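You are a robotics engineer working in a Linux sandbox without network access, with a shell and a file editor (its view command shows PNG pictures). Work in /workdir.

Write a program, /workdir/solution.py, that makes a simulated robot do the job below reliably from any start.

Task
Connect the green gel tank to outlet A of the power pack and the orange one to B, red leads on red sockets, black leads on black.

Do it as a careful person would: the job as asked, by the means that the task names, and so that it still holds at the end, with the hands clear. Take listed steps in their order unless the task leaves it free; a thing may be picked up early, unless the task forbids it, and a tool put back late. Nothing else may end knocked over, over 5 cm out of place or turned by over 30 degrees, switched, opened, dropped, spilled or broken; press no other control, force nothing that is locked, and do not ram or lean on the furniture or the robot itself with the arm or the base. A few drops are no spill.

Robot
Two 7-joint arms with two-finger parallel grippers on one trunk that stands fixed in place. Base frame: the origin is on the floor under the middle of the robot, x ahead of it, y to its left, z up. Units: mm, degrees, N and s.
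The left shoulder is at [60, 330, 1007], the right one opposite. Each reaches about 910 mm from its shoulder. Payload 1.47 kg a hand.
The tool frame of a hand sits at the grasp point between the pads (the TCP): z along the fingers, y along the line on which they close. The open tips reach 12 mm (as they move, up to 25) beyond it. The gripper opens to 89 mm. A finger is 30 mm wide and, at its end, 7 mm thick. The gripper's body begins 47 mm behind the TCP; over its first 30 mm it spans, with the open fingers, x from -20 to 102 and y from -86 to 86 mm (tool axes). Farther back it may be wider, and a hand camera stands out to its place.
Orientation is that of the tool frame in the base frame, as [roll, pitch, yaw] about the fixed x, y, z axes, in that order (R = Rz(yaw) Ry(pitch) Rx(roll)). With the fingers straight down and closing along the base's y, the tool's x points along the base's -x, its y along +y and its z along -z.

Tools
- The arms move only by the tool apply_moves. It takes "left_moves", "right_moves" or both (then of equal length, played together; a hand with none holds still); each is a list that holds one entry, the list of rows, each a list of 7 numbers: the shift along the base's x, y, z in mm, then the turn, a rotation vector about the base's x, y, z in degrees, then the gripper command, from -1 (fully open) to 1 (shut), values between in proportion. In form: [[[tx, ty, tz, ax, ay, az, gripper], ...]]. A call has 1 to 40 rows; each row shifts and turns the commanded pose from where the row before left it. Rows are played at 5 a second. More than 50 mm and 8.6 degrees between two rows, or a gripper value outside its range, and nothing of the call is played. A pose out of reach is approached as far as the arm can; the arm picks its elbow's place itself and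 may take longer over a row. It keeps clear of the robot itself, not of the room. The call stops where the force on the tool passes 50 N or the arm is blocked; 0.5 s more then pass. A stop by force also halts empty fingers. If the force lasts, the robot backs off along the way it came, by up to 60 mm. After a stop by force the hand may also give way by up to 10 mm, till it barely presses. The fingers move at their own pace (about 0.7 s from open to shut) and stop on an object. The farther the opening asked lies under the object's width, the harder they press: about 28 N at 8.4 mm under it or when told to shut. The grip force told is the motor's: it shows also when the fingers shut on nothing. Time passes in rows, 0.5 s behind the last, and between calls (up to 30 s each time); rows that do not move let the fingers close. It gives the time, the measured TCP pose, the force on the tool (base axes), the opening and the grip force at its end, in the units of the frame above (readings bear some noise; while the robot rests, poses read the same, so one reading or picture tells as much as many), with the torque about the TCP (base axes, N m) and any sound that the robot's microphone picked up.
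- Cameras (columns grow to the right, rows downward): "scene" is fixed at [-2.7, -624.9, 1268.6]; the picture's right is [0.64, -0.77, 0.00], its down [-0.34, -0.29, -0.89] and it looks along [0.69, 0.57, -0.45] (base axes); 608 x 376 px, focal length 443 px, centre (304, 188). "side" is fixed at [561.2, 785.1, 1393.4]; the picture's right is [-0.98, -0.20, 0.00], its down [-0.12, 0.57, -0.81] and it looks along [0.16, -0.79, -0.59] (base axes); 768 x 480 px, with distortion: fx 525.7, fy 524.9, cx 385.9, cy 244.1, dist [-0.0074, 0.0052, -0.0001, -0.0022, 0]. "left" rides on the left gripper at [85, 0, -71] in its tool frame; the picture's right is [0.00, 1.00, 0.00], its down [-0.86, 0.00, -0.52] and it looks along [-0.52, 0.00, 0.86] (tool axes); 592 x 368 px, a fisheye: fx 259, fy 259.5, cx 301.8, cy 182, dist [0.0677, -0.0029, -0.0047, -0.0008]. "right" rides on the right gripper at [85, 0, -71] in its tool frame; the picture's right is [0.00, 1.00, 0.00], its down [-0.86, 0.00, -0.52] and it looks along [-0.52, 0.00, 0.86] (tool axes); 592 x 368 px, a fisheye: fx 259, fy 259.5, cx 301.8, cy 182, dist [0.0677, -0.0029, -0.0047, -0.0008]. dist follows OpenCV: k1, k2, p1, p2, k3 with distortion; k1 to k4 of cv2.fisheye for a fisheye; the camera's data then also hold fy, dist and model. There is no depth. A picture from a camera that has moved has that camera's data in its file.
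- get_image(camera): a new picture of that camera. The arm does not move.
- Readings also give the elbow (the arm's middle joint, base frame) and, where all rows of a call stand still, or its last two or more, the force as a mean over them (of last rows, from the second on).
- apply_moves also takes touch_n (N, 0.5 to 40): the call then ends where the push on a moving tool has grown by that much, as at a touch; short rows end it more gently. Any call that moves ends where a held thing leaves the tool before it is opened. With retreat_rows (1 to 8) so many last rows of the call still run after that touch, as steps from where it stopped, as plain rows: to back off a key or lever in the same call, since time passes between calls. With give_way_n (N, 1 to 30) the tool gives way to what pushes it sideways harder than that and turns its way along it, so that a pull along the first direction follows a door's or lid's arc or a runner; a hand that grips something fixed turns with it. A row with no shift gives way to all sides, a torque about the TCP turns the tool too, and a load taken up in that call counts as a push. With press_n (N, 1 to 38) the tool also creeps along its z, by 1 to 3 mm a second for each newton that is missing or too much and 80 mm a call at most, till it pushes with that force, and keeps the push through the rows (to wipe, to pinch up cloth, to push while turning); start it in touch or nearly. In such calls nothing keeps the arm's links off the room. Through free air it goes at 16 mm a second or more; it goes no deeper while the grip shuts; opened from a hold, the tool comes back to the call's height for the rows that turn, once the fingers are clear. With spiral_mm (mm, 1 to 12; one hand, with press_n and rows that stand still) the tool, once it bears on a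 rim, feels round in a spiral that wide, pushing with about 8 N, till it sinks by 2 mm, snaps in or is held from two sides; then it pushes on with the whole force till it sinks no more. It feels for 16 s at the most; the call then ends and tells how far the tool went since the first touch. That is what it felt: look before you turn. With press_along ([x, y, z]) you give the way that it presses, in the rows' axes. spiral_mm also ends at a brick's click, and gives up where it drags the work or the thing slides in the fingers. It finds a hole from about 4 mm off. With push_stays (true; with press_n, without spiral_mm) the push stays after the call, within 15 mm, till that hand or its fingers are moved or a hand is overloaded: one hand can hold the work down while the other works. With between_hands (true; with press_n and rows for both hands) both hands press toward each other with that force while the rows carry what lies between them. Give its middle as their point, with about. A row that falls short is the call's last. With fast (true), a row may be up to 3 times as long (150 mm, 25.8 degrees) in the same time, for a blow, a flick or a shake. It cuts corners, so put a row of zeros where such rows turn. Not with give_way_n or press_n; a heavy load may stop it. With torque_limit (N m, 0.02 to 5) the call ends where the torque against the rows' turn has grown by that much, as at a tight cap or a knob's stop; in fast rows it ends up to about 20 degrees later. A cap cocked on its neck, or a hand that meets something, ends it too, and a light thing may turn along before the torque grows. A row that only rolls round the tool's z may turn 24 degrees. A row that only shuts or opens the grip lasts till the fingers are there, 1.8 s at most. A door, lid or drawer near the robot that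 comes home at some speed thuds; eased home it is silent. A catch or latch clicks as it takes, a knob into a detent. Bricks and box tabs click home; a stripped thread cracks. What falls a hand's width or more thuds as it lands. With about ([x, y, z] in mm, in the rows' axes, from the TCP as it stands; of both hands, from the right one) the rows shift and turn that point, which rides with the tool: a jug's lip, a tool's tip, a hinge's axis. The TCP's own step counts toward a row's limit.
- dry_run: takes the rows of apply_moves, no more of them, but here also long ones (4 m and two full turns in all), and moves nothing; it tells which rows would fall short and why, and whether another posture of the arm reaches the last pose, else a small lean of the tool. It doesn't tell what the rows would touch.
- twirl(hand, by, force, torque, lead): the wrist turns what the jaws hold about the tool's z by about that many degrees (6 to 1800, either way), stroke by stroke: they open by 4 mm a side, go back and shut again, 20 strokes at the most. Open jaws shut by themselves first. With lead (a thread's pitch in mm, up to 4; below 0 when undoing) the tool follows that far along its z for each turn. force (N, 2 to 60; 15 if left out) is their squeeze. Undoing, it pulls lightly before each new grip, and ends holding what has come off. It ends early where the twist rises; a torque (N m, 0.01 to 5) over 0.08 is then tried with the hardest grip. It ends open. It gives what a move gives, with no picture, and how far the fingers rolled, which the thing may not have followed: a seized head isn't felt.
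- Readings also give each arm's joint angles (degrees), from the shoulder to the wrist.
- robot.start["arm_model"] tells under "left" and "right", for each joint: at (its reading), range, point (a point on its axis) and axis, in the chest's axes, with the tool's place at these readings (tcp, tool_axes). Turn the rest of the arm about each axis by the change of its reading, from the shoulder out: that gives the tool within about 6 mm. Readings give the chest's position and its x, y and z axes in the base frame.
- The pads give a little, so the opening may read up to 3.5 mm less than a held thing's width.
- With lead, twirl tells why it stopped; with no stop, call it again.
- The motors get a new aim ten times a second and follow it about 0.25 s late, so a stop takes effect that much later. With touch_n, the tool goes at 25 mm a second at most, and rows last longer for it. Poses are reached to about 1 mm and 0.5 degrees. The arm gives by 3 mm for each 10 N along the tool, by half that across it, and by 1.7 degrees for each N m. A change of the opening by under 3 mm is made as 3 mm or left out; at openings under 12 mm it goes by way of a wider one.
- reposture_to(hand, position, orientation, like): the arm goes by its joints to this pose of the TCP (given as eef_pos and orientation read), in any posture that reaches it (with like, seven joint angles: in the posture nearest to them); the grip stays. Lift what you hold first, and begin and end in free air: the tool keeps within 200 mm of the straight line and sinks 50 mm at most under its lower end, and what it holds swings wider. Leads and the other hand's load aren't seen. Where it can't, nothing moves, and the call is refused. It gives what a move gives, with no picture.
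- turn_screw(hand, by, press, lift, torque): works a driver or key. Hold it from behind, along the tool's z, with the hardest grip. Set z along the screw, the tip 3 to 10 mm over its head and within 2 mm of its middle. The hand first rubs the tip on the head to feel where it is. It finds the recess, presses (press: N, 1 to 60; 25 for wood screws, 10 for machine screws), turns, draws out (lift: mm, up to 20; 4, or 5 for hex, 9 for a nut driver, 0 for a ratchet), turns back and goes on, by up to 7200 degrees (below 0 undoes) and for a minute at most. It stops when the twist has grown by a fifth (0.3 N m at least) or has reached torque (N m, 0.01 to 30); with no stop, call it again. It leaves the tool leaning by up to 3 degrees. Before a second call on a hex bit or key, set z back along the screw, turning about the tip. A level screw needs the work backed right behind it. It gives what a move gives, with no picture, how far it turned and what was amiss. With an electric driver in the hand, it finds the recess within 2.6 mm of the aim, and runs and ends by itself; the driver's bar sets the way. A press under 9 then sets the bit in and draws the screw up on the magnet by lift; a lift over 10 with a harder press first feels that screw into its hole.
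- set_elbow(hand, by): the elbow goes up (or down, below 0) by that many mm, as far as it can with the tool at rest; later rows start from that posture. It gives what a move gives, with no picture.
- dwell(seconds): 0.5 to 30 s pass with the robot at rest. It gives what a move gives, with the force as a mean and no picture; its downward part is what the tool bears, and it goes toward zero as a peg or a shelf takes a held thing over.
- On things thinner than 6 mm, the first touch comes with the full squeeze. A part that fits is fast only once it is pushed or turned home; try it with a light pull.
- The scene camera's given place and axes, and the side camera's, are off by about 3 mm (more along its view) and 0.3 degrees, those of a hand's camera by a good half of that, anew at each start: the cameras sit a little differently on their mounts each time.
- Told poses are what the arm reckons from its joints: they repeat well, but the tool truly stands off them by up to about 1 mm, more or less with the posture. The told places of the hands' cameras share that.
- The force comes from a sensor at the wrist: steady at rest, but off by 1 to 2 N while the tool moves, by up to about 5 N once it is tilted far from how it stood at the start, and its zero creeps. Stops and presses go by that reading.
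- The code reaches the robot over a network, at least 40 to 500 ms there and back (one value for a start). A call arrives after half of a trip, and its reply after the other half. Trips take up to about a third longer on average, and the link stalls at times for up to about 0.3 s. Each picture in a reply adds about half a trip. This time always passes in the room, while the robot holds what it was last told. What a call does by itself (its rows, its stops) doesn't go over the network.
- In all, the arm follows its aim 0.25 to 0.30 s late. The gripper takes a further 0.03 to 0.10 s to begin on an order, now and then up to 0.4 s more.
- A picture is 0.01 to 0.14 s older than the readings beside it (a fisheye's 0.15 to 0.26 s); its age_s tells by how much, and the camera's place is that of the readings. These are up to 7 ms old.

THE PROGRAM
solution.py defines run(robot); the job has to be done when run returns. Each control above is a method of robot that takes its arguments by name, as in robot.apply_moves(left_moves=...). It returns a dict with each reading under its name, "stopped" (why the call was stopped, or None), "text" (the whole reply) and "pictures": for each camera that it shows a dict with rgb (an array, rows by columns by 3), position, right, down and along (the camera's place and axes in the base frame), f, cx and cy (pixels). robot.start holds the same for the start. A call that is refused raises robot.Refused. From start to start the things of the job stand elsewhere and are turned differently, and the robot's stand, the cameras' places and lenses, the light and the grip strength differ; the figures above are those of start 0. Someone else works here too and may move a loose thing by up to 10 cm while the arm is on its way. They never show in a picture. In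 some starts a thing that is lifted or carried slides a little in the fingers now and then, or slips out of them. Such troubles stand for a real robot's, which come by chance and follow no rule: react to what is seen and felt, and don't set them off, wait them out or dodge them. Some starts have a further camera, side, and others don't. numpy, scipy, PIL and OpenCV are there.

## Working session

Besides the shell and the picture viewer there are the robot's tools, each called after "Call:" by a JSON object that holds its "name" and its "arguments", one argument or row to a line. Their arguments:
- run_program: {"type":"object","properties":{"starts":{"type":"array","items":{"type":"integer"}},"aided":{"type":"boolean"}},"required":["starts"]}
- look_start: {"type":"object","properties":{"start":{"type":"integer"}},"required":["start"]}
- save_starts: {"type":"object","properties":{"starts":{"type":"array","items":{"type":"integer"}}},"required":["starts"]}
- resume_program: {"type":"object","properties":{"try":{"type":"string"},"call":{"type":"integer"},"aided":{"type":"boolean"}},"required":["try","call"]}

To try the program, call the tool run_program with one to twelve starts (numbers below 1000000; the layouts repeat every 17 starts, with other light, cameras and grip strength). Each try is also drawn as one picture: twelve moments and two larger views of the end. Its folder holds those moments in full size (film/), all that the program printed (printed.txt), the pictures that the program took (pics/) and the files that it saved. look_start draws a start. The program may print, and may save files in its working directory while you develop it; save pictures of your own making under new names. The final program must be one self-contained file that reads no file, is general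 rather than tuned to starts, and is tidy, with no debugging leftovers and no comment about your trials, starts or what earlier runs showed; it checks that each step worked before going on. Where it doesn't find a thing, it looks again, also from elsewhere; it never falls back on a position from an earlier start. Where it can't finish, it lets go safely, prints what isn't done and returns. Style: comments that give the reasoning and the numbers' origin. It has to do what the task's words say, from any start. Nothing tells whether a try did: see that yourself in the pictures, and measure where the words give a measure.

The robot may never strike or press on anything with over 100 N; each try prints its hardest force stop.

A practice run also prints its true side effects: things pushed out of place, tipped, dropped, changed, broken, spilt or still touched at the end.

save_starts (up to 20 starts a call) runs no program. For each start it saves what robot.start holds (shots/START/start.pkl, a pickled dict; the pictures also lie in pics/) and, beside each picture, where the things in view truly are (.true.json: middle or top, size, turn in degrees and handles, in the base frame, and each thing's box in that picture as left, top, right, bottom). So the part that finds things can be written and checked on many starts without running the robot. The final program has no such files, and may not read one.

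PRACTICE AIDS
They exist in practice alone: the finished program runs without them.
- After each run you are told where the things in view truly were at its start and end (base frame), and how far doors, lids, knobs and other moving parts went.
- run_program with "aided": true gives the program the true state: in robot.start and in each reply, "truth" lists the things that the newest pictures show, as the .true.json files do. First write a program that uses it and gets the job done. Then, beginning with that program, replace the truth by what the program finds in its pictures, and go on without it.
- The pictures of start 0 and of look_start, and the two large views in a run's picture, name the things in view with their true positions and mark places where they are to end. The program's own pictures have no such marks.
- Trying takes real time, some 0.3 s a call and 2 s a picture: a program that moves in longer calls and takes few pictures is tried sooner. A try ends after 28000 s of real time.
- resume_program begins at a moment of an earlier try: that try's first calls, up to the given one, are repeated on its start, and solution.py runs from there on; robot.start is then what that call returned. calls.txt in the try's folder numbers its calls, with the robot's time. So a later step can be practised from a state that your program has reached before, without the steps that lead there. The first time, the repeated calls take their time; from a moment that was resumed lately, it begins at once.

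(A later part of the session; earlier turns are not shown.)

```bash
cd /workdir && cat src/10_head.py src/30_hand.py
```

```text
"""Wire two gel tanks to a power pack with four banana leads.

Each hand works the tank on its own side of the pack.  It takes a plug from the table across the
barrel, with its camera on the cable's side, so that pin and socket show between the fingers in one
picture and the camera's errors cancel.  A lead goes to the tank first and then to the pack, which
the other hand holds down.  Units: mm, degrees, N; base frame unless said otherwise.
"""
from collections import namedtuple
from contextlib import contextmanager, suppress
from itertools import product

import cv2
import numpy as np
from scipy.ndimage import grey_closing, map_coordinates
from scipy.optimize import minimize
from scipy.spatial.transform import Rotation

X, Y, UP = np.eye(3)

# The equipment's sizes, measured in the hand cameras' pictures.  Heights count from the table.
TANK_HALF = (108, 55)
FEET_ASIDE = 43                                 # from the tank's middle line
LID_TOP = 62
POST_TOP = 81
POST_ALONG = {'red': 76, 'black': -76}          # from the lid's middle, toward its red end
PACK_HALF = (75, 95)
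PACK_TOP = 94
SOCKET_HEIGHT = 42
# Sockets to the left of the middle of the pack's face: outlet A (green tank), outlet B (orange).
SOCKET_LEFT = {('green', 'black'): 68, ('green', 'red'): 26,
               ('orange', 'black'): -26, ('orange', 'red'): -68}
PIN = 16                # a plug is a 16 mm pin, a 32 mm barrel and a 10 mm sleeve
PLUG_RADIUS = 6
TIP_TO_MIDDLE = 29

# The gripper.  With the jaws nearly shut the fingertips stand 25 mm beyond the TCP.
FINGERTIP = 25
JAWS = 22               # 5 mm of play on each side of a barrel, and narrow enough between leads
SNUG = 15               # the narrowest opening that does not yet touch a barrel
GRIP_BACK = 6.5         # this far behind a plug's middle the 30 mm pads end 4.5 mm short of the pin
# Outline of one finger and its links: (tool z, reach in y beyond the pad, half width in x).
FINGER = ((25, 7, 15), (8, 12, 15), (-22, 19, 15), (-37, 37, 15), (-50, 46, 31), (-77, 46, 31))

Pose = namedtuple('Pose', 'at heading')
# A plug's heading runs from pin to cable, and its tilt raises the cable's end.
Plug = namedtuple('Plug', 'at heading colour score crowd tilt', defaults=[0])


class Trouble(Exception):
    """A step did not work out; the caller looks again and tries anew."""


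def toward(heading):
    return np.array([np.cos(np.radians(heading)), np.sin(np.radians(heading)), 0.0])


def heading_of(vector):
    return float(np.degrees(np.arctan2(vector[1], vector[0])))


def wrap(angle, near=0):
    """The angle, give or take whole turns, that lies within half a turn of `near`."""
    return (angle - near + 180) % 360 - 180 + near


def norm(vector):
    return float(np.linalg.norm(vector))


def unit(vector):
    return vector / norm(vector)



# ---------------------------------------------------------------------------------------- moving

def tool_axes(angles):
    """The tool's axes for (heading, pitch, roll).

    At zero the fingers point down and tool x, the camera's side, lies along the heading.  Pitch
    raises tool x; roll turns about it and swings the fingers to the left."""
    heading, pitch, roll = angles
    return Rotation.from_euler('ZYX', [heading, -pitch, roll], degrees=True).as_matrix() * [1, -1, -1]


def turn_between(a, b):
    return Rotation.from_matrix(b @ a.T).as_rotvec(degrees=True)


class Link:
    """The robot and its latest reply, which holds the readings of both arms."""

    def __init__(self, robot):
        self.robot, self.reply = robot, robot.start
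        self.snapped = False            # whether a plug has been heard going home

    def call(self, tool, **arguments):
        try:
            self.reply = getattr(self.robot, tool)(**arguments)
        except self.robot.Refused as refusal:
            raise Trouble(f'{tool} was refused ({refusal})') from None
        self.snapped |= 'snap' in str(self.reply.get('heard'))
        return self.reply


class Hand:
    """One arm.  Its heading counts whole turns, as the wrist cannot go round and round."""

    # N m per radian, fitted to how the tool gives under known loads.
    JOINT_STIFFNESS = np.array([1400, 1200, 750, 750, 1000, 550, 1e9])

    def __init__(self, link, name):
        self.link, self.name, self.side = link, name, 1 if name == 'left' else -1
        self.model = link.reply['arm_model'][name]
        self.chest = np.array(link.reply['chest position'], float)
        self.shoulder = self.chest + self.model['point'][0]
        picture = link.reply['pictures'][name]
        self.mount = (self.axes.T @ (picture['position'] - self.tcp),
                      self.axes.T @ np.column_stack([picture[k] for k in ('right', 'down', 'along')]))
        self.camera_shift = np.zeros(3)
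        self.opening = JAWS
        wound = self.bearing(self.tcp) + self.side * self.read('joint angles')[6]
        self.angles = np.array([wrap(heading_of(self.axes[:, 0]), wound), 0, 0])
        self.tip = None                 # of the held plug's pin, in the tool frame
        self.askew = 0                  # about how far the pin points up, toward the wrist
        self.lean = 0                   # about tool y, while a pin that sits askew is pushed in

    def read(self, what):
        return np.array(self.link.reply[f'{self.name}_{what}'], float)

    @property
    def tcp(self):
        return self.read('eef_pos')

    @property
    def axes(self):
        return Rotation.from_euler('xyz', self.read('orientation'), degrees=True).as_matrix()

    @property
    def wrench(self):
        return np.r_[self.read('wrist_force'), self.read('torque')]

    def bearing(self, point):
        """Heading from the shoulder to a point; the last joint turns 175 deg either way of it."""
        return heading_of(point - self.shoulder)

    def reaches(self, at, angles):
        """By the arm's model the wrist is 247 mm behind the TCP and 76 aside; it gets 649 far."""
        fingers = tool_axes(angles)[:, 2]
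        offset = at - 247 * fingers - self.shoulder
        return np.hypot(offset @ fingers, norm(np.cross(offset, fingers)) - 76) < 638

    def within_reach(self, at, angles):
        """The place, drawn in toward the shoulder at its height as far as the arm needs."""
        at = np.array(at, float)
        while not self.reaches(at, angles) and norm((at - self.shoulder)[:2]) > 400:
            at -= 5 * toward(self.bearing(at))
        return at

    def reaching(self, at):
        """The pose at a place, or as near as it gets, pitched no more than it takes to reach it.

        Pitch adds up to 140 mm of reach; nearer in it would lay the tool on the forearm's line."""
        pitch = next((pitch for pitch in range(0, 45, 5) if self.reaches(at, (0, pitch, 0))), 45)
        return self.within_reach(at, (0, pitch, 0)), (0, pitch, 0)

    def look(self):
        picture = self.link.robot.get_image(camera=self.name)['pictures'][self.name]
        return View(picture, self.mount, self.camera_shift, float(self.read('gripper_width')))

    def play(self, steps, **options):
        """Plays (shift, turn) steps and tells whether something stopped them."""
        rows = [[*map(float, step), 1 - 2 * self.opening / 89] for step in steps]
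        for first in range(0, len(rows), 40):
            reply = self.link.call('apply_moves', **{f'{self.name}_moves': [rows[first:first + 40]]},
                                   **options)
            if reply['stopped']:
                return True
        return False

    def grip(self, opening):
        self.opening = opening
        self.play([np.zeros(6)])

    def steady_force(self):
        """The force as a mean over a second at rest; a single reading is 0.4 N off."""
        self.play([np.zeros(6)] * 5)
        return self.read('mean force')

    def press(self, push, **options):
        """Stands for two seconds, in which the robot builds up this push."""
        self.play([np.zeros(6)] * 10, press_n=norm(push), press_along=list(push / norm(push)),
                  **options)

    def travel(self, way, step, **options):
        """Follows (position, angles) waypoints, None for unchanged; tells whether it was stopped."""
        poses, self.lean = [(self.tcp, self.angles)], 0
        for goal, goal_angles in way:
            at, angles = poses[-1]
            goal = at if goal is None else np.array(goal, float)
            goal_angles = angles if goal_angles is None else np.array(goal_angles, float)
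            count = int(max(norm(goal - at) / step, np.abs(goal_angles - angles).sum() / 8)) + 1
            for pose in zip(np.linspace(at, goal, count + 1)[1:-1],
                            np.linspace(angles, goal_angles, count + 1)[1:-1]):
                # A turn on the way may carry the wrist out of reach.
                poses.append((self.within_reach(*pose) if norm(goal_angles - angles) else pose[0], pose[1]))
            poses.append((goal, goal_angles))
        steps, at, axes = [], self.tcp, self.axes
        for goal, angles in poses[1:]:
            change = np.r_[goal - at, turn_between(axes, tool_axes(angles))]
            parts = int(max(norm(change[:3]) / 49, norm(change[3:]) / 8.5)) + 1
            steps += [change / parts] * parts
            at, axes = goal, tool_axes(angles)
        # A row at rest lets the arm catch up, since a picture is older than its reply.
        stopped = self.play(steps + [np.zeros(6)] * (not options), **options)
        astray = norm(turn_between(self.axes, axes)) > 6 or norm(self.tcp - at) > 15
        self.angles = angles if not stopped and not astray else \
            min(poses, key=lambda pose: norm(turn_between(self.axes, tool_axes(pose[1]))))[1]
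        if astray and not stopped:
            raise Trouble('a pose is out of reach')
        return stopped

    def go(self, *way, step=40):
        """A move through free air."""
        if self.travel(way, step):
            raise Trouble(f'the {self.name} arm was stopped: {self.link.reply["stopped"]}')

    def haul(self, *way):
        """A move on which a lead may catch; tells whether it got through.

        3.5 N at a corner would swing a tank round, and the reading drifts by half of that.  So a
        real pull is told by its easing when the hand gives way."""
        holding = self.holds_plug()
        for goal in way:
            for _ in range(8):
                before = self.wrench[:3]
                if not self.travel([goal], 10, touch_n=2):
                    break
                if holding and not self.holds_plug():
                    raise Trouble('the plug has slipped out')
                pull = self.steady_force()
                self.go((self.tcp + 12 * unit(pull - before), None))
                if norm(self.steady_force() - pull) > 0.8:
                    return False
            else:
                return False
        return True

    def feel(self, at, newtons=3, step=5):
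        """A slow move that ends at a touch; tells whether there was one."""
        return self.travel([(at, None)], step, touch_n=newtons)

    def raise_elbow(self):
        """Tipping the tool up swings the elbow out and down, toward what stands beside the table."""
        if self.read('elbow')[2] < self.shoulder[2] + 180 and abs(self.read('joint angles')[2]) > 15:
            with suppress(Trouble):
                self.link.call('set_elbow', hand=self.name, by=150.0)

    def reposture(self, at, angles):
        """Goes by the joints toward the plain posture: elbow on top and forearm not rolled."""
        bearing = self.bearing(at)
        like = [-self.side * bearing, 5, 0, 110, 0, 70 - angles[1], self.side * (angles[0] - bearing)]
        orientation = Rotation.from_matrix(tool_axes(angles)).as_euler('xyz', degrees=True)
        self.link.call('reposture_to', hand=self.name, position=[*map(float, at)],
                       orientation=[*map(float, orientation)], like=[*map(float, like)])
        if norm(turn_between(self.axes, tool_axes(angles))) > 6:
            raise Trouble('the arm did not get back into its plain posture')
        self.angles = np.array(angles, float)

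    def unwind(self, at, angles):
        """Gets to a pose in the plain posture: left to itself, the elbow drifts.

        A wrist that has folded the wrong way can only be turned back with the tool on the
        forearm's line, which is at a pitch of about 60 deg."""
        try:
            self.reposture(at, angles)
        except Trouble:
            with suppress(Trouble):
                self.go((at, (0, 60, 0)))
            self.reposture(at, (0, 60, 0))
            self.go((at, angles))
            self.reposture(at, angles)

    def compliance(self):
        """How far the tool gives (mm, deg) under a wrench (N, N m) in the present posture."""
        turn, shift, points, directions = np.eye(3), self.chest, [], []
        for point, axis, zero, angle in zip(*(np.array(self.model[k]) for k in ('point', 'axis', 'at')),
                                            self.read('joint angles')):
            points.append(turn @ point + shift)
            directions.append(turn @ axis)
            joint = Rotation.from_rotvec(axis * (angle - zero), degrees=True).as_matrix()
            turn, shift = turn @ joint, shift + turn @ (point - joint @ point)
        jacobian = np.hstack([np.cross(directions, self.tcp - points) / 1000, directions]).T
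        give = jacobian / self.JOINT_STIFFNESS @ jacobian.T * np.repeat([1000, 57.3], 3)[:, None]
        # The tool's own give: 0.29 mm/N along the fingers, 0.19 across, 1.66 deg per N m.
        give[:3, :3] += 0.19 * np.eye(3) + 0.10 * np.outer(self.axes[:, 2], self.axes[:, 2])
        give[3:, 3:] += 1.66 * np.eye(3)
        return give

    def bear(self, push, point, rest, advance=np.zeros(3)):
        """Makes a point of the tool push with just this force, square and with no side load.

        The arm gives about 1 mm/N, and not along the load: a plain push would bind a pin in its
        socket.  So the command leads by the give to come.  `rest` is the wrench in free air."""
        lever = self.axes @ point
        square = tool_axes(self.angles) @ Rotation.from_rotvec(self.lean * Y, degrees=True).as_matrix()
        wanted = -np.r_[push, np.cross(lever / 1000, push)]
        step = self.compliance() @ (self.wrench - rest - wanted)
        step += np.r_[advance + lever - square @ point, turn_between(self.axes, square)]
        count = max(3, int(norm(step[:3]) / 4))
        return self.play([step / count] * count)

    def unload(self, point, rest):
        for _ in range(2):
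            self.bear(np.zeros(3), point, rest)

    def holds_plug(self):
        # The barrel is 12 mm thick; the pads give up to 3.5, and a cable beside it adds up to 3.
        return self.opening == 0 and 8.5 < self.read('gripper_width') < 15.5
```

```bash
cd /workdir && cat src/50_worker.py | sed -n 1,400p
```

```text
# --------------------------------------------------------------------------------------- the job

class Worker:
    """A hand and its share of the job: the tank and the two leads on its side of the pack."""

    TANK_ROLL = 55      # the fingers point this far inward at a post, clear of the arm's line
    WATCHING = (0, 20, 0)       # pitched like this, the camera looks nearly straight down
    HOVER = 25          # from nearer than this the pin hides the socket's ring
    HEEL = np.array([-14, 0, FINGERTIP])        # the fingertips' lower edge when they lean

    def __init__(self, hand, bench):
        self.hand, self.bench = hand, bench
        self.outward = hand.side * Y
        self.tank_name = None
        self.helper = None
        self.failed_spots = []
        self.edge = None        # how far outward the bare table goes
        self.rest = None        # the wrench in free air, while this hand holds the pack
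        self.idle = None        # the force reading of the empty hand at home

    @property
    def tank(self):
        return self.bench.tanks[self.tank_name]

    @property
    def lengthwise(self):
        """The heading of the tank's far end."""
        return wrap(2 * self.tank.heading) / 2

    def beside(self, ahead, aside, height):
        """A place counted from the tank's middle: along it, outward from it, up from the table."""
        return self.bench.level(self.tank.at + ahead * toward(self.lengthwise)
                                + aside * toward(self.lengthwise + 90 * self.hand.side), height)

    def lifted(self, height):
        """The place over the hand's present one that is at least this high."""
        hand = self.hand
        return hand.within_reach([*hand.tcp[:2], max(hand.tcp[2], self.bench.table + height)], hand.angles)

    # --------------------------------------------------------------------------------- looking

    def home_pose(self):
        """Beside the pack and over the leads: from there the camera sees all of its side."""
        if self.bench.pack is None:
            return self.hand.chest + [540, 0, 30] + 320 * self.outward, self.WATCHING
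        return self.bench.level(self.bench.pack.at - 175 * X + 320 * self.outward, 290), self.WATCHING

    def go_home(self):
        hand, (at, angles) = self.hand, self.home_pose()
        if norm(hand.tcp - at) > 5 or norm(hand.angles - angles) > 1:
            above = hand.within_reach([*hand.tcp[:2], max(hand.tcp[2], at[2] - 50)], hand.angles)
            # Pitching down before rolling back keeps the tool off the forearm's line, where the
            # wrist would flip.
            lowered = (hand.angles[0], min(hand.angles[1], 40), hand.angles[2])
            try:
                hand.go((above, None), ((2 * above + at) / 3, lowered), (at, angles))
            except Trouble:
                hand.unwind(at, angles)
        joints = hand.read('joint angles')
        if max(abs(joints[2]), abs(joints[4])) > 30 or abs(joints[6]) > 60:
            hand.unwind(at, angles)

    def check_camera(self):
        """Pitched by 36 deg the camera sees the fingertips against the light table under them."""
        hand = self.hand
        for ahead in (115, 175):
            hand.go((self.home_pose()[0] + ahead * X, (0, 36, 0)))
            score, shift = find_camera_shift(hand.look(), float(hand.read('gripper_width')))
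            if score > 0.4 and norm(shift) < 7:
                hand.camera_shift = shift
                break
        self.go_home()

    def feel_height(self):
        """Takes the table's height from a touch on the pack's top, which is sure to be bare."""
        hand, bench = self.hand, self.bench
        self.watch_pack()
        at = bench.level(bench.pack.at - 40 * X + 55 * self.outward, PACK_TOP + FINGERTIP)
        hand.go((at + 90 * UP, (0, 0, 0)), (at + 25 * UP, None))
        if hand.feel(at - 12 * UP, step=2):
            bench.table += hand.tcp[2] - at[2]
        self.go_home()

    def watch_pack(self):
        self.go_home()
        at, angles = self.home_pose()
        for nearer in (0, 70, 130):
            if nearer:
                self.hand.go((at + nearer * (X / 2 - self.outward), angles))
            if self.bench.track_pack(self.hand.look()):
                break

    def overviews(self):
        """Yields views of this side: from home, then from other places."""
        self.go_home()
        self.idle = self.hand.wrench[:3]
        home, angles = self.home_pose()
        for ahead, aside in ((0, 0), (140, 40), (-30, 100), (10, -170)):
            if ahead:
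                self.hand.go((home + ahead * X + aside * self.outward, angles))
            view = self.hand.look()
            self.bench.track_tank(view, self.tank_name)
            self.bench.track_pack(view)
            yield view

    def plugs_in(self, view, height):
        """The free plugs on this side that lie on the table (height 0), a lid or the pack.

        Plugs score about 1; things beyond the table's edge that look like one reach 0.75."""
        bench = self.bench
        middle = bench.level(view.tcp + 120 * X, height + PLUG_RADIUS)
        return [plug for plug in bench.free_plugs(view, middle, (260, 330))
                if (plug.at - bench.pack.at) @ self.outward > -PACK_HALF[1]
                and (plug.at @ self.outward < self.edge + 15 or plug.score > 0.9)
                and (not height or bench.clearance(plug.at[None] - 8 * UP) < 0)]

    def size_up(self):
        """Notes where the table ends, and gives the leads' colours in the order to take them.

        The lead next to the tank goes first, so that the other is not drawn across it."""
        view = next(self.overviews())
        start = self.beside(0, 100, 0)
        self.edge = start @ self.outward + find_edge(view, start, self.outward)
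        plugs = [plug for plug in self.plugs_in(view, 0) if plug.score > 0.6]
        inner = min(plugs, key=lambda plug: plug.at @ self.outward, default=None)
        return ('black', 'red') if inner and inner.colour == 'black' else ('red', 'black')

    def bare_spot(self, view, colour):
        """A place beside the tank that is clear of all plugs and of the other colour's lead."""
        chart = Chart(view, self.beside(0, 190, 3), (130, 110), 1)
        red = cv2.dilate(np.uint8(excess(chart.red, chart.green) > 0.15), np.ones((5, 5))) > 0
        other = (chart.darkness(35) > 0.35) & (red != (colour == 'red'))
        clutter = cv2.GaussianBlur(np.float32(other), (0, 0), 10)
        plugs = self.plugs_in(view, 0)

        def cost(spot):
            return (chart.read(clutter, patch((-35, 45), (-15, 15), 1, 3), Pose(spot, 0))
                    + sum(np.all(np.abs(plug.at - spot)[:2] < (70, 35)) for plug in plugs)
                    + 5 * (spot @ self.outward > self.edge - 50)
                    + norm(spot - self.beside(-50, 165, 3)) / 3000)

        # From 125 mm on, the open fingers clear the tank whichever way the plug comes to lie.
        return min((self.beside(ahead, aside, 3) for ahead in (-50, -10) for aside in range(125, 251, 5)),
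                   key=cost)

    # ---------------------------------------------------------------------------- taking a plug

    def grasp_pose(self, plug):
        """TCP and angles for a plug, and the room that they leave.

        Beside a tank the hand leans away about the plug's axis; past 20 deg the lower finger
        would stand on the table with the plug out of the jaws."""
        heading = wrap(plug.heading, self.hand.bearing(plug.at))
        corners = [(GRIP_BACK + x, y * (SNUG / 2 + 7), FINGERTIP) for x in (-15, 15) for y in (-1, 1)]
        options = []
        for pitch in (plug.tilt, 0):
            for roll in sorted(range(-20, 21, 2), key=abs):
                angles = (heading, pitch, roll)
                axes = tool_axes(angles)
                depth = (lying_height(plug.tilt) + np.min(corners @ axes[2])) / axes[2, 2]
                at = plug.at - axes @ [-GRIP_BACK, 0, depth]
                room = self.bench.room(at, angles) if self.hand.reaches(at, angles) else -9
                options.append((at, angles, min(room, 4)))
        return max(options, key=lambda option: option[2])

    def failures_at(self, point):
        return sum(norm((point - spot)[:2]) < 15 for spot in self.failed_spots)

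    def spot_plug(self, colour):
        """The handiest free plug of this colour.

        The lead's other plug gets dragged a little, so the one that is left should be the one with
        more room: farther from the tank, and from the table's edge beyond."""
        def cost(plug):
            _, (_, _, roll), room = self.grasp_pose(plug)
            return (-min(abs((plug.at - self.tank.at) @ self.outward - 190), 120) + 500 * plug.crowd
                    + 30 * (4 - room) + 10 * max(abs(roll) - 14, 0)
                    + 1000 * max(0.9 - plug.score, 0) + 120 * self.failures_at(plug.at))

        found = []
        for view in self.overviews():
            for height in (0, LID_TOP, PACK_TOP):
                found += [plug for plug in self.plugs_in(view, height) if plug.colour == colour]
                if any(plug.score > 0.7 and not self.failures_at(plug.at) for plug in found):
                    return min(found, key=cost)
        self.go_home()
        if not found:
            raise Trouble(f'no free {colour} plug was found')
        return min(found, key=cost)

    def view_plug(self, plug, aside, above):
        """A view from `aside` mm to the left of a plug's line."""
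        hand = self.hand
        angles = (wrap(plug.heading, hand.bearing(plug.at)), 0, 0)
        at = plug.at + tool_axes(angles) @ [-25, -aside, -above]
        while self.bench.room(at, angles) < 20:
            at[2] += 10
        hand.go((hand.within_reach(at, angles), angles))
        return hand.look()

    def look_down(self, plug):
        """A view from above a plug, and the plug as that view shows it."""
        for _ in range(2):
            top = self.view_plug(plug, 0, 115)
            seen = [other for other in self.bench.free_plugs(top, plug.at, (130, 130))
                    if other.colour == plug.colour]
            if not seen:
                raise Trouble('the plug is not where it was seen')
            guess, plug = plug, same_plug(seen, plug.at)
            if norm(plug.at - guess.at) < 25:
                break
        return top, plug

    def look_aside(self, top, plug):
        """The plug with its height and tilt, from a second view 40 deg aside.

        A plug lies tilted when its cable rises right behind it."""
        bench, left = self.bench, toward(plug.heading + 90)
        # The side away from the tank and toward the robot is tried first.
        for aside in np.array([130, 95, -130, -95]) * (1 if left @ (self.outward - X) > 0 else -1):
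            eye = plug.at + aside * left + 165 * UP
            # Other furniture may stand beyond the table's edge.
            if eye @ self.outward > max(self.edge + 40, plug.at @ self.outward) or bench.hides(plug.at, eye):
                continue
            fitted = fit_plug((top, self.view_plug(plug, aside, 95)), plug)
            if fitted and fitted.at[2] > bench.table - 3:
                # A cable that sinks to the table makes a level plug read up to 5 deg low.
                fitted = fitted._replace(tilt=0) if -9 < fitted.tilt < 3.5 else fitted
                # Lying on the table, it is at a height that is known better than it is seen.
                lying = bench.level(fitted.at, lying_height(fitted.tilt))
                return fitted._replace(at=top.onto(fitted.at, lying, UP)) \
                    if fitted.at[2] < lying[2] + 5 else fitted
        raise Trouble('two views of the plug do not agree')

    def straddle(self, at, angles):
        """Brings the open fingers down on both sides of a plug.

        A fingertip may stand on a cable, which lies 4 mm high.  If it meets another plug, 8 mm or
        more, the fingers come down farther along and push that one away as they slide back."""
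        hand, down = self.hand, tool_axes(angles)[:, 2]
        hand.go((at - 75 * down, angles))
        for shift in np.outer((0, 35, -35, 55, -55), toward(angles[0])):
            start = at + shift
            if self.bench.room(start, angles) < 0 or not hand.reaches(start, angles):
                continue
            hand.go((start - 30 * down, None), step=20)
            if not hand.feel(start - 14 * down):
                hand.feel(start + 6 * down, step=2)
            if (start - hand.tcp) @ down < 5.5:
                if shift.any():
                    hand.go((hand.tcp - 2 * down, None))
                    hand.feel(hand.tcp - shift, newtons=5, step=3)
                    hand.feel(at + 6 * down, step=2)
                return
            hand.go((start - 30 * down, None), step=20)
        raise Trouble('the fingers did not come down beside the plug')

    def grasp(self, plug):
        """Takes the plug and lifts it; tells whether it sits deep and square enough."""
        hand = self.hand
        at, angles, room = self.grasp_pose(plug)
        if room < 0:
            raise Trouble('there is no room for the fingers at the plug')
        along, _, down = tool_axes(angles).T
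        self.straddle(at, angles)
        # With the jaws nearly shut, a finger that leans or stood on a cable may get lower.
        if (plug.at - hand.tcp) @ down > 21:
            hand.go((hand.tcp - 1.5 * down, None))
            hand.grip(SNUG)
            hand.feel(at + 6 * down, step=2)
        depth = (plug.at - hand.tcp) @ down + 0.5
        if depth > FINGERTIP + 1:
            raise Trouble('the fingertips stand too high for the plug')
        hand.grip(0)
        if not hand.holds_plug():
            raise Trouble('the fingers shut on no plug')
        hand.tip = np.array([-GRIP_BACK - TIP_TO_MIDDLE, 0, min(depth, FINGERTIP)])
        # Giving toward the cable keeps a lead that lies taut from pulling on its tank.
        hand.go((hand.tcp - 6 * down, None),
                (hand.within_reach(hand.tcp - 40 * down + 15 * along, angles), None), step=10)
        # A lean of the hand cures a pin that points down by up to 10 deg.
        return self.see_tip(hand.look(), 9) and hand.askew > -10.7 and depth < FINGERTIP - 0.5

    def see_tip(self, view, within):
        """Notes where the held pin's tip is and how it points; tells whether it was seen."""
        hand = self.hand
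        if not hand.holds_plug():
            raise Trouble('the plug has slipped out')
        score, tip, length = find_tip(view, hand.tip, within)
        # A pin gives 0.11 to 0.25, anything else under 0.06; against the green lid it is as faint.
        if score < (0.04 if norm(tip - hand.tip) < 2 else 0.085):
            return False
        # The barrel hides all but 10.5 mm of a square pin, and 0.45 less for each degree upward.
        hand.tip, hand.askew = tip, (length - 10.5) / 0.45
        return True

    def fetch_out(self, plug):
        """Draws a plug that lies along a wall out into the open; gives where it is to be sought.

        It is pinched by its two ends, for which the fingers need no gap between it and the wall."""
        hand, bench = self.hand, self.bench
        heading = max(range(360), key=lambda heading: bench.clearance(plug.at[None] + 10 * toward(heading)))
        angles, way = (wrap(heading, hand.bearing(plug.at)), 0, 0), toward(heading)
        # Up to 12 mm off its middle, a pad still covers the pin.
        spots = (plug.at + shift * way + 30 * UP for shift in range(13))
        at = next((at for at in spots if bench.room(at, angles) > 1.5 and hand.reaches(at, angles)), None)
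        if at is None:
            raise Trouble('there is no room for the fingers at the plug')
        hand.opening = 2 * TIP_TO_MIDDLE + 12
        try:
            hand.go((hand.within_reach(at + 10 * way + 110 * UP, angles), angles), (at + 5 * UP, None), step=20)
            hand.feel(at - 22 * UP, step=2)
            hand.go((hand.tcp + 2.5 * UP, None))        # by that much the fingertips sink as they close
            # One finger may ride up the sleeve, with up to 10 N, till it meets the barrel.
            hand.grip(44)
            hand.feel(hand.tcp + 4 * UP + 55 * way, newtons=14, step=10)
        finally:
            hand.grip(2 * TIP_TO_MIDDLE + 12)
            hand.go((hand.within_reach(hand.tcp + 110 * UP, hand.angles), None), step=20)
            hand.opening = JAWS
        return plug._replace(at=plug.at + 55 * way)

    def pick_up(self, plug):
        try:
            top, plug = self.look_down(plug)
            for _ in range(3):
                if self.grasp_pose(plug)[2] < 1:
                    top, plug = self.look_down(self.fetch_out(plug))
            plug = self.look_aside(top, plug)
            if not self.grasp(plug):
                raise Trouble('the plug sits badly in the fingers')
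        except Trouble:
            self.failed_spots.append(plug.at)
            raise

    def lay_out(self, colour):
        """Brings the held plug to a bare spot, pin first, so that its cable trails flat behind it.

        If the lead catches on the way, the hand stays where it is."""
        hand, level = self.hand, self.bench.level
        home, angles = self.home_pose()
        if hand.holds_plug() and hand.haul(
                (self.lifted(170), None),
                (self.beside(-60, 150, 190), (0, *self.level_out()[1:])),
                (level(home, 210), angles)):
            spot = self.bare_spot(hand.look(), colour)
            start = hand.within_reach(level(spot + 130 * X, 50), (0, 0, 0))
            if hand.haul((start + 50 * UP, (0, 0, 0))):
                hand.feel(start, step=10)
                hand.feel(level(spot, 45), newtons=2.5, step=10)

    def let_go(self):
        """Sets a held plug down on whatever lies under the hand, and backs off with open jaws."""
        hand = self.hand
        if hand.holds_plug():
            upright = (hand.angles[0], 0, 0)
            with suppress(Trouble):
                hand.go((hand.within_reach(hand.tcp, upright), upright))
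                hand.feel(self.bench.level(hand.tcp, FINGERTIP - 5), newtons=6)
        if hand.opening == 0:
            hand.grip(max(JAWS, hand.read('gripper_width') + 10))
        hand.go((hand.within_reach(hand.tcp - 50 * hand.axes[:, 2], hand.angles), None), step=15)
        hand.opening = JAWS

    # -------------------------------------------------------------------------------- carrying

    def plugging_pose(self, socket, gap):
        """TCP and angles that put the pin's tip `gap` in front of a socket."""
        hand, (mouth, inward) = self.hand, self.bench.mouth(socket)

        def pose(gap, *angles):
            return mouth - gap * inward - tool_axes(angles) @ hand.tip, angles

        if not socket.on_pack:
            return pose(gap, 0, 90, -self.TANK_ROLL * hand.side)
        # Each degree of roll about the pin adds 2.5 mm of reach; some has to be left for a lean.
        heading, rolls = self.bench.pack.heading - 180 * hand.side, hand.side * np.arange(0, 20, 5)
        roll = next((roll for roll in rolls if hand.reaches(*pose(-PIN, heading, 8, roll))), rolls[-1])
        return pose(gap, heading, 0, roll)

    def draw_out(self):
        """Draws the lead out from under the tank's far corner; tells whether it came free.

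        A tank that stands on a cable turns freely about its opposite foot, so the pull goes along
        that diagonal.  Up to 3.5 N free a pinched cable; one that lies round the foot would lift
        the tank at 5 N."""
        hand = self.hand
        way = [hand.within_reach(self.beside(*place), self.WATCHING) for place in
               ((0, 85, 60), (60, 82, 85), (110, 80, 110), (165, 92, 150), (165, 92, 215))]
        hand.haul((way[0], self.WATCHING))
        for goal in way[1:]:
            for point in np.linspace(hand.tcp, goal, int(norm(goal - hand.tcp) / 15) + 2)[1:]:
                hand.go((point, self.WATCHING), step=8)
                if norm(hand.wrench[:3] - self.idle) > 4.3:
                    hand.go((self.beside(60, 85, 70), None), step=12)
                    return False
        return True

    @contextmanager
```

```bash
cd /workdir && cat src/50_worker.py | sed -n 400,790p
```

```text
    @contextmanager
    def tipping(self, owner):
        """Holds the other worker's tank by its near post, tipped by 10 deg onto its inner feet."""
        hand, angles = self.hand, (owner.lengthwise, 30, 0)     # clear of a plug that is in the post

        def over_post(height):
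            heel = owner.beside(-POST_ALONG['red'] - 10, 0, LID_TOP + height)
            return heel - tool_axes(angles) @ self.HEEL

        hand.opening = 44
        try:
            hand.go((hand.within_reach(over_post(200), angles), angles))
            self.bench.track_tank(hand.look(), owner.tank_name)
            hand.go((over_post(45) - 25 * X, None), (over_post(25), None), step=20)
            hand.feel(over_post(-6), step=2)
            if abs(hand.tcp - over_post(0))[2] > 6:
                raise Trouble('the fingers did not come down beside the post')
            hand.go((hand.tcp + 2 * UP, None))
            hand.grip(0)
            if not 21 < hand.read('gripper_width') < 31:        # a post is 26 mm wide
                raise Trouble('the fingers shut on no post')
            turn = 10 * owner.hand.side * toward(owner.lengthwise)
            lever = hand.tcp - owner.beside(0, -FEET_ASIDE, 0)
            # The arm gives 5 mm under its share of the tank's weight.
            step = np.r_[Rotation.from_rotvec(turn, degrees=True).apply(lever) - lever + 5 * UP, turn] / 8
            hand.play([step] * 8)
            try:
                yield
            finally:
                hand.play([-step] * 8)
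        finally:
            hand.grip(44)
            hand.go((hand.tcp - 70 * hand.axes[:, 2], None), step=15)
            hand.opening = JAWS
            self.go_home()

    def unhook(self):
        """Pulls the lead away, low and aslant, while the other hand holds the tank's foot off it."""
        hand, angles = self.hand, (self.lengthwise - 40 * self.hand.side, 0, 0)
        # Half a lead comes taut 200 mm from the foot; 90 more draw its bend out from under the tank.
        hand.haul((self.beside(-45, 180, 50), angles))
        with self.helper.tipping(self):
            hand.haul((self.beside(-110, 245, 50), None))

    def lift_off(self):
        """Lifts the plug with some give toward its cable, and frees a lead that runs to the tank."""
        hand, bench = self.hand, self.bench
        abreast = (hand.tcp - self.tank.at) @ self.outward > 75
        # A lead of 470 mm lies in a U, so it runs on straight for half of that.
        leg = bench.level(hand.tcp, 0) + np.outer(range(0, 240, 10), toward(hand.angles[0]))
        if not (abreast and abs(hand.angles[0]) < 45 and bench.clearance(leg) < 20):
            # Elsewhere than abreast of the tank it goes high enough to clear the seated plugs.
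            hand.haul((hand.within_reach(self.lifted(110 if abreast else 170) + 30 * X, hand.angles), None))
        elif not self.draw_out():
            self.unhook()
            if not self.draw_out():
                raise Trouble('the lead stays hooked under the tank')

    def hoist(self, ahead, aside, top):
        """Lifts the lead from beyond a corner of the tank; tells whether it came up freely.

        A lead that lies round a corner catches under the lid's rim when pulled any other way."""
        return self.hand.haul(*(self.hand.reaching(self.beside(ahead, aside, height)) for height in (200, top)))

    def level_out(self):
        """Pitches down before any roll is undone, or the wrist would flip on the forearm's line."""
        heading, pitch, roll = self.hand.angles
        return heading, min(pitch, 20), roll

    def come_over(self, socket):
        """Takes a fresh look at the tank from beside it and goes over the post; False if caught."""
        hand, roll = self.hand, -self.TANK_ROLL * self.hand.side

        def near(angles):
            at = self.plugging_pose(socket, 70)[0] + 110 * self.outward
            return hand.within_reach(self.bench.level(at, 180), angles), angles

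        if hand.angles[1] > 50 and not hand.haul(near(hand.angles), near(self.level_out())) \
                or not hand.haul(near(self.WATCHING)):
            return False
        self.bench.track_tank(hand.look(), socket.tank)
        for pose in (*(near((0, pitch, roll)) for pitch in (20, 50, 80)), self.plugging_pose(socket, 70)):
            if not hand.haul(pose):
                return False
            hand.raise_elbow()
        return True

    def carry_to_tank(self, socket):
        for corner in (None, (170, 85), (100, 170)):
            if (not corner or self.hoist(*corner, 260)) and self.come_over(socket):
                return
            self.hand.go((None, self.level_out()))
        raise Trouble('the lead stays caught')

    def carry_to_pack(self, socket):
        """Lifts the lead until it hangs free, from each corner in turn, and brings it across.

        A lead that is linked with the other one never hangs free, so a second round stays low."""
        hand, level = self.hand, self.bench.level
        for top, corner in product((370, 260), ((120, 130), (150, -70), (30, -120), (-150, 130))):
            front = self.beside(-90, 75, top - 30)
            if self.hoist(*corner, top) and hand.haul((front, (0, 0, 0))):
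                break
            # Toward the post the cable goes slack.
            hand.go((level((3 * hand.tcp + self.tank.at) / 4, 210), None), step=15)
        else:
            raise Trouble('the lead stays caught')
        at, angles = self.plugging_pose(socket, 55)
        if not hand.haul((front - 20 * UP, (angles[0] * 0.75, 0, 0)),
                         (hand.within_reach(level(at, 190), angles), angles)):
            raise Trouble('the lead caught on the way to the pack')

    def approach(self, socket):
        """Comes to hover before the socket; gives the view from there and the hole in it."""
        hand, bench = self.hand, self.bench
        for attempt in range(3):
            if socket.on_pack:
                self.helper.watch_pack()
            elif attempt and not self.come_over(socket):
                break
            # At the pack the hand comes down farther out, so the slack falls before the face.
            at, angles = self.plugging_pose(socket, self.HOVER + 20 * socket.on_pack)
            hand.go(([*at[:2], hand.tcp[2]], angles), step=20)
            if not hand.feel(at, newtons=4, step=10):
                found = self.aim(socket, bench.mouth(socket)[0])
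                if found:
                    return found
            hand.go((bench.level(hand.tcp, 170), None), step=15)
        raise Trouble('the socket was not found')

    def view_with_pin(self, inward):
        """A view in which the pin's tip is found; backing off changes what lies behind it.

        The cable's pull may have tipped the plug in the jaws: 10 deg show as a shift of 13 mm."""
        hand = self.hand
        for _ in range(3):
            view = hand.look()
            if self.see_tip(view, 16):
                return view
            hand.go((hand.tcp - 6 * inward, None))
        raise Trouble('the pin is not seen between the fingers')

    def aim(self, socket, guess):
        """Hovers before a hole until it is seen straight ahead; gives that view and the hole.

        The gap between the fingers shows only 5 mm to each side, so the hand sweeps sideways."""
        hand, inward = self.hand, self.bench.mouth(socket)[1]
        square = tool_axes(hand.angles)
        for hole in guess + np.outer((0, 7, -7, 14, -14), square[:, 1]):
            for _ in range(3):
                at = hole - self.HOVER * inward - square @ hand.tip
                if norm(at - hand.tcp) > 2:
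                    hand.go((at, None), step=6)
                view = self.view_with_pin(inward)
                score, seen, colour = find_hole(view, hole, inward)
                if score < 0.1 or colour != socket.colour:
                    break
                if norm(seen - hole) < 5:
                    return view, seen
                hole = seen
        return None

    # ------------------------------------------------------------------------------ plugging in

    def hold_pack(self):
        """Presses the pack down and forward: alone it slides at 12 N, less than a plug takes.

        The hand leans back toward its own side, behind the middle, to leave room for the other."""
        hand, bench = self.hand, self.bench
        angles, back = (-55 * hand.side, 40, 0), toward(bench.pack.heading)
        at = bench.level(bench.pack.at + 20 * back, PACK_TOP) - tool_axes(angles) @ self.HEEL
        hand.opening = 0
        self.rest = None
        hand.go((at + 120 * UP, angles), (at + 30 * UP, None))
        self.rest = hand.wrench
        if not hand.feel(at - 10 * UP, step=3):
            raise Trouble('the top of the pack was not felt')
        # An arm that has given by 35 mm counts as blocked, which limits the push far out.
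        push = -32 * UP - 12 * back
        push *= min(1, 30 / norm(hand.compliance()[:3, :3] @ push))
        for share in (0.5, 1):
            hand.bear(share * push, self.HEEL, self.rest)
        hand.press(push, push_stays=True)

    def release_pack(self):
        hand = self.hand
        if self.rest is not None:
            hand.unload(self.HEEL, self.rest)
        hand.opening = JAWS
        self.go_home()

    def depth(self, hole, inward):
        return (self.hand.tcp + self.hand.axes @ self.hand.tip - hole) @ inward

    def enter(self, view, hole, inward):
        """Brings the pin 4 mm into its socket; gives the hole and the wrench in free air."""
        hand = self.hand
        hand.link.snapped = False
        square = tool_axes(hand.angles)

        def before(point, gap):
            return point - gap * inward - square @ hand.tip

        # A touch 6 mm beside the hole tells how far the face is, which one picture cannot.
        beside = hole + 6 * square[:, 1]
        hand.go((before(beside, 10), None), step=8)
        if not hand.feel(before(beside, -25), newtons=2.5, step=1.5):
            raise Trouble('the pin met no face beside the socket')
        hole = view.onto(hole, hand.tcp + hand.axes @ hand.tip, inward)
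        # The joints' play shows when they turn back, so the aim is trimmed on the way in.
        hand.go((before(beside, 4), None), (before(hole, 9), None), step=4)
        for gap in (5.5, 2.5):
            hand.go((before(hole, gap), None))
        rest = hand.wrench
        hand.feel(before(hole, -5), newtons=4, step=1.5)
        # A pin that points up by 7 deg or more jams right in the mouth.
        hand.lean = min(hand.askew - 2, 8) if hand.askew > 5 else 0
        for push in (3, 5, 7):
            if self.depth(hole, inward) < 3.5:
                hand.bear(push * inward, hand.tip, rest, inward)
        if self.depth(hole, inward) < 3.5:
            hand.press(8 * inward, spiral_mm=5)
            hand.bear(4 * inward, hand.tip, rest, inward)
        if self.depth(hole, inward) < 3.5:
            hand.unload(hand.tip, rest)
            raise Trouble('the pin missed the socket')
        return hole, rest

    def push_home(self, hole, inward, rest):
        """Pushes no harder than it takes, 4 N more at each stall, till the plug snaps in.

        Only the snap tells: a pin that jams in a pack that gives seems to go as deep."""
        hand = self.hand
        push, advance, depth = 3, 2.5, self.depth(hole, inward)
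        # A socket takes a pin that is up to 3.5 deg askew.
        leans = sorted((lean for lean in range(-8, 9, 4) if abs(lean - hand.lean) > 2),
                       key=lambda lean: abs(lean - hand.askew))
        while not hand.link.snapped and push < (42 if depth > 8.8 else 24) and depth < PIN + 6:
            if hand.bear(push * inward, hand.tip, rest, advance * inward):
                break
            before, depth = depth, self.depth(hole, inward)
            if depth > before + 0.7 and (rest - hand.wrench)[:3] @ inward < push + 2:
                advance = 2.5
            elif depth < 8.8 and push > 10 and leans:
                # The spring only begins at 10 mm; a stall before that means that the pin is askew.
                hand.lean, push, advance = leans.pop(0), 3, 0.5
            else:
                push, advance = push + 4, 0.5
        hand.unload(hand.tip, rest)
        return hand.link.snapped

    def seat(self, socket, hole, rest):
        """Pushes a plug home and lets go of it; tells whether it is in."""
        try:
            if socket.on_pack:
                self.helper.hold_pack()
            if self.push_home(hole, self.bench.mouth(socket)[1], rest):
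                self.bench.seated.add(socket)
                self.hand.grip(JAWS)
        finally:
            if socket.on_pack:
                self.helper.release_pack()
        return socket in self.bench.seated

    def grip_anew(self, hole, inward):
        """Takes a deep hold of a plug that the push has squeezed out past the fingertips.

        It stays where the socket's spring holds it, 10 to 15 mm in."""
        hand = self.hand
        hand.grip(JAWS)
        hand.tip = np.array([-GRIP_BACK - TIP_TO_MIDDLE, 0, FINGERTIP - PLUG_RADIUS])
        hand.feel(hole + 11 * inward - tool_axes(hand.angles) @ hand.tip)
        hand.grip(0)
        if not hand.holds_plug():
            raise Trouble('the plug has slipped out')

    def plug_in(self, socket):
        hand, inward = self.hand, self.bench.mouth(socket)[1]
        view, hole = self.approach(socket)
        for attempt in range(3):
            try:
                hole, rest = self.enter(view, hole, inward)
                if not self.seat(socket, hole, rest) and not hand.holds_plug():
                    self.grip_anew(hole, inward)
                    self.seat(socket, hole, rest)
                if socket in self.bench.seated:
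                    return
                raise Trouble('the plug did not snap in')
            except Trouble:
                if socket in self.bench.seated:
                    raise
                hand.go((hand.tcp - (self.depth(hole, inward) + self.HOVER) * inward, None), step=4)
                found = attempt < 2 and self.aim(socket, hole)
                if not found:
                    raise
                view, hole = found

    def withdraw(self, socket):
        """Draws the open fingers straight back off the plug, then out from under its cable."""
        hand, level = self.hand, self.bench.level
        back = -hand.axes[:, 2]
        hand.go((hand.tcp + 45 * back - 4 * self.bench.mouth(socket)[1], None), step=12)
        clear = level(hand.tcp, 200) if socket.on_pack else level(hand.tcp + 80 * back, 170)
        if not hand.haul((hand.within_reach(clear, hand.angles), None)):
            raise Trouble('a lead hangs on the fingers')
        hand.raise_elbow()
        self.go_home()

    def connect(self, socket):
        """Fills one socket, starting again from the table whenever a step fails."""
        self.failed_spots = []
        for _ in range(5):
            try:
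                self.pick_up(self.spot_plug(socket.colour))
                self.lift_off()
                (self.carry_to_pack if socket.on_pack else self.carry_to_tank)(socket)
                self.plug_in(socket)
                self.withdraw(socket)
            except Trouble as trouble:
                print(f'{describe(socket)}: {trouble}')
                self.recover(socket.colour)
            if socket in self.bench.seated:
                return

    def recover(self, colour):
        """Lays down what the hand holds and clears it; a step that fails holds up no later one."""
        for _ in range(2):
            for step in (lambda: self.lay_out(colour), self.let_go, self.go_home):
                try:
                    step()
                except Trouble as trouble:
                    print(f'While clearing the {self.hand.name} hand: {trouble}')
            if self.hand.opening:
                return

    def wire_tank(self):
        """Goes through both leads twice: a plug that was hemmed in may be free the second time."""
        for colour in 2 * self.size_up():
            post, outlet = (Socket(self.tank_name, colour, on_pack) for on_pack in (False, True))
            if post not in self.bench.seated:
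                self.connect(post)
            if post in self.bench.seated and outlet not in self.bench.seated:
                self.connect(outlet)


def get_ready(workers, bench):
    """Sets the hands beside the work, checks their cameras and finds the bench's things."""
    def survey(shifts):
        for shift in shifts:
            for worker in workers:
                at, angles = worker.home_pose()
                worker.hand.go((at + shift, angles))
            names = bench.survey([worker.hand.look() for worker in workers])
            if names:
                for worker, name in zip(workers, names):
                    worker.tank_name = name
                return True
        return False

    for worker in workers:
        x, _, z = worker.hand.tcp
        worker.hand.go(([x, worker.home_pose()[0][1], z + 20], None))
    if not survey(((0, 0, 0), (60, 0, 40), (-60, 80, 40), (0, -80, 40), (0, 80, 0))):
        raise Trouble('the tanks and the pack were not all found')
    for worker in workers:
        worker.check_camera()
    survey(((0, 0, 0), (-40, 0, 20)))
    min(workers, key=lambda worker: norm(worker.hand.shoulder - bench.pack.at)).feel_height()


def run(robot):
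    link, bench = Link(robot), Bench()
    workers = [Worker(Hand(link, name), bench) for name in ('left', 'right')]
    workers[0].helper, workers[1].helper = workers[::-1]
    try:
        get_ready(workers, bench)
        for worker in sorted(workers, key=lambda worker: worker.tank_name):
            worker.wire_tank()
    except Trouble as trouble:
        print(f'Stopped: {trouble}.')
    missing = [describe(socket) for place in SOCKET_LEFT for on_pack in (False, True)
               if (socket := Socket(*place, on_pack)) not in bench.seated]
    print('Not done: ' + '; '.join(missing) + '.' if missing else 'All eight plugs are in.')
```

```bash
cd /workdir && cat w/lg.py; echo ----; python3 w/lg.py 045_153002 126 134 420; echo; python3 w/lg.py 045_153004 313 320 420; echo; python3 w/lg.py 045_153008 408 415 420
```

```text
import sys,re
# lg.py RUN_START first last : compact log lines between calls
L=open(f'/workdir/runs/{sys.argv[1].replace("_","_start")}/log.txt').read().split('\n');a,b=int(sys.argv[2]),int(sys.argv[3]);c=0
W=int(sys.argv[4]) if len(sys.argv)>4 else 150
for l in L:
    m=re.search(r'^ *m(\d+) |call (\d+)$',l)
    if m: c=int(m.group(1) or m.group(2))
    if a<=c<=b and 'go_home' not in l:
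        l=re.sub(r' +',' ',l.strip()).replace('[ ','[').replace(' ]',']').replace('hand): the force on the tool changed by as much as','TOUCH').replace('hand): ','')
        print(l[:W])
----
m126 l t294 2 [612.7 7.4 801.4] F [-0.1 -0.1 0.] w 11.2 J [5 50 36 81 -31 59 -131]
m127 l t296 5 [616.5 7.9 801.8] F [-0.3 -0.1 0.] w 11.2 J [5 50 36 79 -31 60 -131] TOUCH
m128 l t297 3 [620.2 7.9 804.8] F [-2.1 -1.4 -1.2] w 11.2 J [6 54 36 72 -29 67 -134] lean4
m129 l t298 3 [621.1 8.3 804.8] F [-4.8 -0.9 -0.1] w 11.2 J [6 54 36 72 -29 67 -134] lean4
< enter ([657.4 9.2 777.6] [-0.1 -0.1 0. 0. -0. 0.])
> hold_pack right call 129
m130 r t301 14 [730.9 -38.1 985.1] F [-0.5 -0.1 -0.6] w 0.0 J [18 31 2 85 34 34 -55]
!! hold_pack Trouble('a pose is out of reach') at 130
> release_pack right call 130
m131 r t305 14 [552.1 -333. 1029.4] F [-0.2 0.4 -0.7] w 22.0 J [5 -12 -5 126 -2 46 1]
m132 l t307 9 [594.3 7.6 806.] F [0. -0.1 -0.1] w 11.2 J [4 46 37 87 -31 57 -129]
m133 l t308 3 [589.4 6.1 801.2] F [0. 0. -0.2] w 11.2 J [4 46 36 87 -31 57 -129]
v26 left (r [595 156 834] -160 0) (r [597 7 778] -93 92) (b [667 308 749] -50 76) (b [646 309 746] 133 90) (b [640 -276 746] -109 90) (b [625 -318 746] -109 90)
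held truth centre in tool [-7.6 0.6 23.] tilt 92
= find_tip v26 [-42.4 -0. 24.1] 16 -> (0.18 [-41.2 -0. 24.1] 12.00)
= find_hole v26 [657.4 9.2 777.6] [1. 0. 0.] -> (0.26 [657.4 9.4 777.4] red)
> enter left v26 [657.4 9.4 777.4] [1. 0. 0.] call 134

m313 r t816 6 [622.2 -46.7 798.3] F [-0.7 0. 0.] w 11.1 J [16 43 15 85 -12 54 -147] TOUCH
m314 r t818 3 [628.1 -47.4 804.] F [-2.4 -0.1 -2.5] w 11.1 J [15 50 16 71 -9 68 -151] lean8
m315 r t820 3 [629.3 -47.5 803.9] F [-6. -0.2 -0.3] w 11.1 J [15 50 16 70 -9 68 -151] lean8
< enter ([664. -46.5 775.] [-0.8 0.1 0.1 0. -0.1 -0.])
> hold_pack left call 315
m316 l t823 14 [728.5 17.1 985.4] F [0.9 -0.1 1.1] w 0.0 J [9 33 17 85 17 30 -41]
!! hold_pack Trouble('a pose is out of reach') at 316
> release_pack left call 316
m317 l t827 14 [553.4 302.5 1028.8] F [0.6 0.2 0.3] w 21.9 J [-10 -11 13 125 2 46 2]
m318 r t830 9 [601.5 -49.7 803.4] F [-0.3 0.1 -0.3] w 11.1 J [15 38 16 92 -13 51 -146]
m319 r t831 3 [596.7 -47.8 798.6] F [-0.2 0.1 -0.1] w 11.1 J [15 38 16 93 -12 51 -146]
v47 right (r [582 169 834] -135 0) (r [642 6 780] 92 90) (b [642 48 780] 91 90) (b [732 164 834] -141 0) (b [737 -192 834] -34 0) (b [603 -46 775] 91 93) (r [570 -388 746] -60 90) (r [592 -427 746] -60 90)
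held truth centre in tool [-6.1 1.7 23.5] tilt 93
= find_tip v47 [-42.6 -0. 23.3] 16 -> (0.16 [-37.3 0.6 23.3] 11.50)
= find_hole v47 [664. -46.5 775.] [1. 0. 0.] -> (0.46 [664. -46.9 775.5] black)
> enter right v47 [664. -46.9 775.5] [1. 0. 0.] call 320

m408 r t905 5 [614.3 -46.7 791.8] F [0.4 0.4 0.4] w 10.8 J [18 42 11 88 -10 52 -147] TOUCH
m409 r t906 3 [619.6 -46.8 797.4] F [-0.5 2.2 -2.2] w 10.8 J [17 48 13 75 -7 66 -151] lean8
m410 r t908 3 [621. -46.5 797.4] F [-4.7 1.1 -0.8] w 10.8 J [17 48 13 74 -7 65 -150] lean8
< enter ([662.5 -46.6 772.2] [0.1 0.7 0.5 -0.1 0. 0.])
> hold_pack left call 410
m411 l t911 14 [725.7 13.5 986.7] F [0. -0.3 0.2] w 0.0 J [11 32 15 85 18 31 -41]
!! hold_pack Trouble('a pose is out of reach') at 411
> release_pack left call 411
m412 l t914 14 [551.5 298.9 1030.] F [-0.1 -0.4 0.2] w 22.0 J [-8 -12 11 126 1 46 2]
m413 r t917 9 [592. -46.9 798.4] F [0.4 0.3 0.6] w 11.2 J [18 37 12 94 -10 49 -146]
m414 r t918 3 [588.7 -46.6 791.7] F [0.1 0.7 0.4] w 11.2 J [18 37 12 95 -10 48 -146]
v48 right (r [569 163 834] -142 0) (r [637 6 780] 90 90) (b [637 48 780] 90 90) (b [719 175 834] -151 0) (b [734 -213 834] -54 0) (b [597 -46 774] 88 94) (r [569 -405 746] -68 90) (r [586 -447 746] -68 90)
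held truth centre in tool [-8.2 0.7 17.7] tilt 94
= find_tip v48 [-49. -0. 19.4] 16 -> (0.15 [-42.5 0. 19.4] 11.50)
= find_hole v48 [662.5 -46.6 772.2] [1. -0. 0.] -> (0.31 [662.5 -46.7 773.6] black)
> enter right v48 [662.5 -46.7 773.6] [1. 0. 0.] call 415
```

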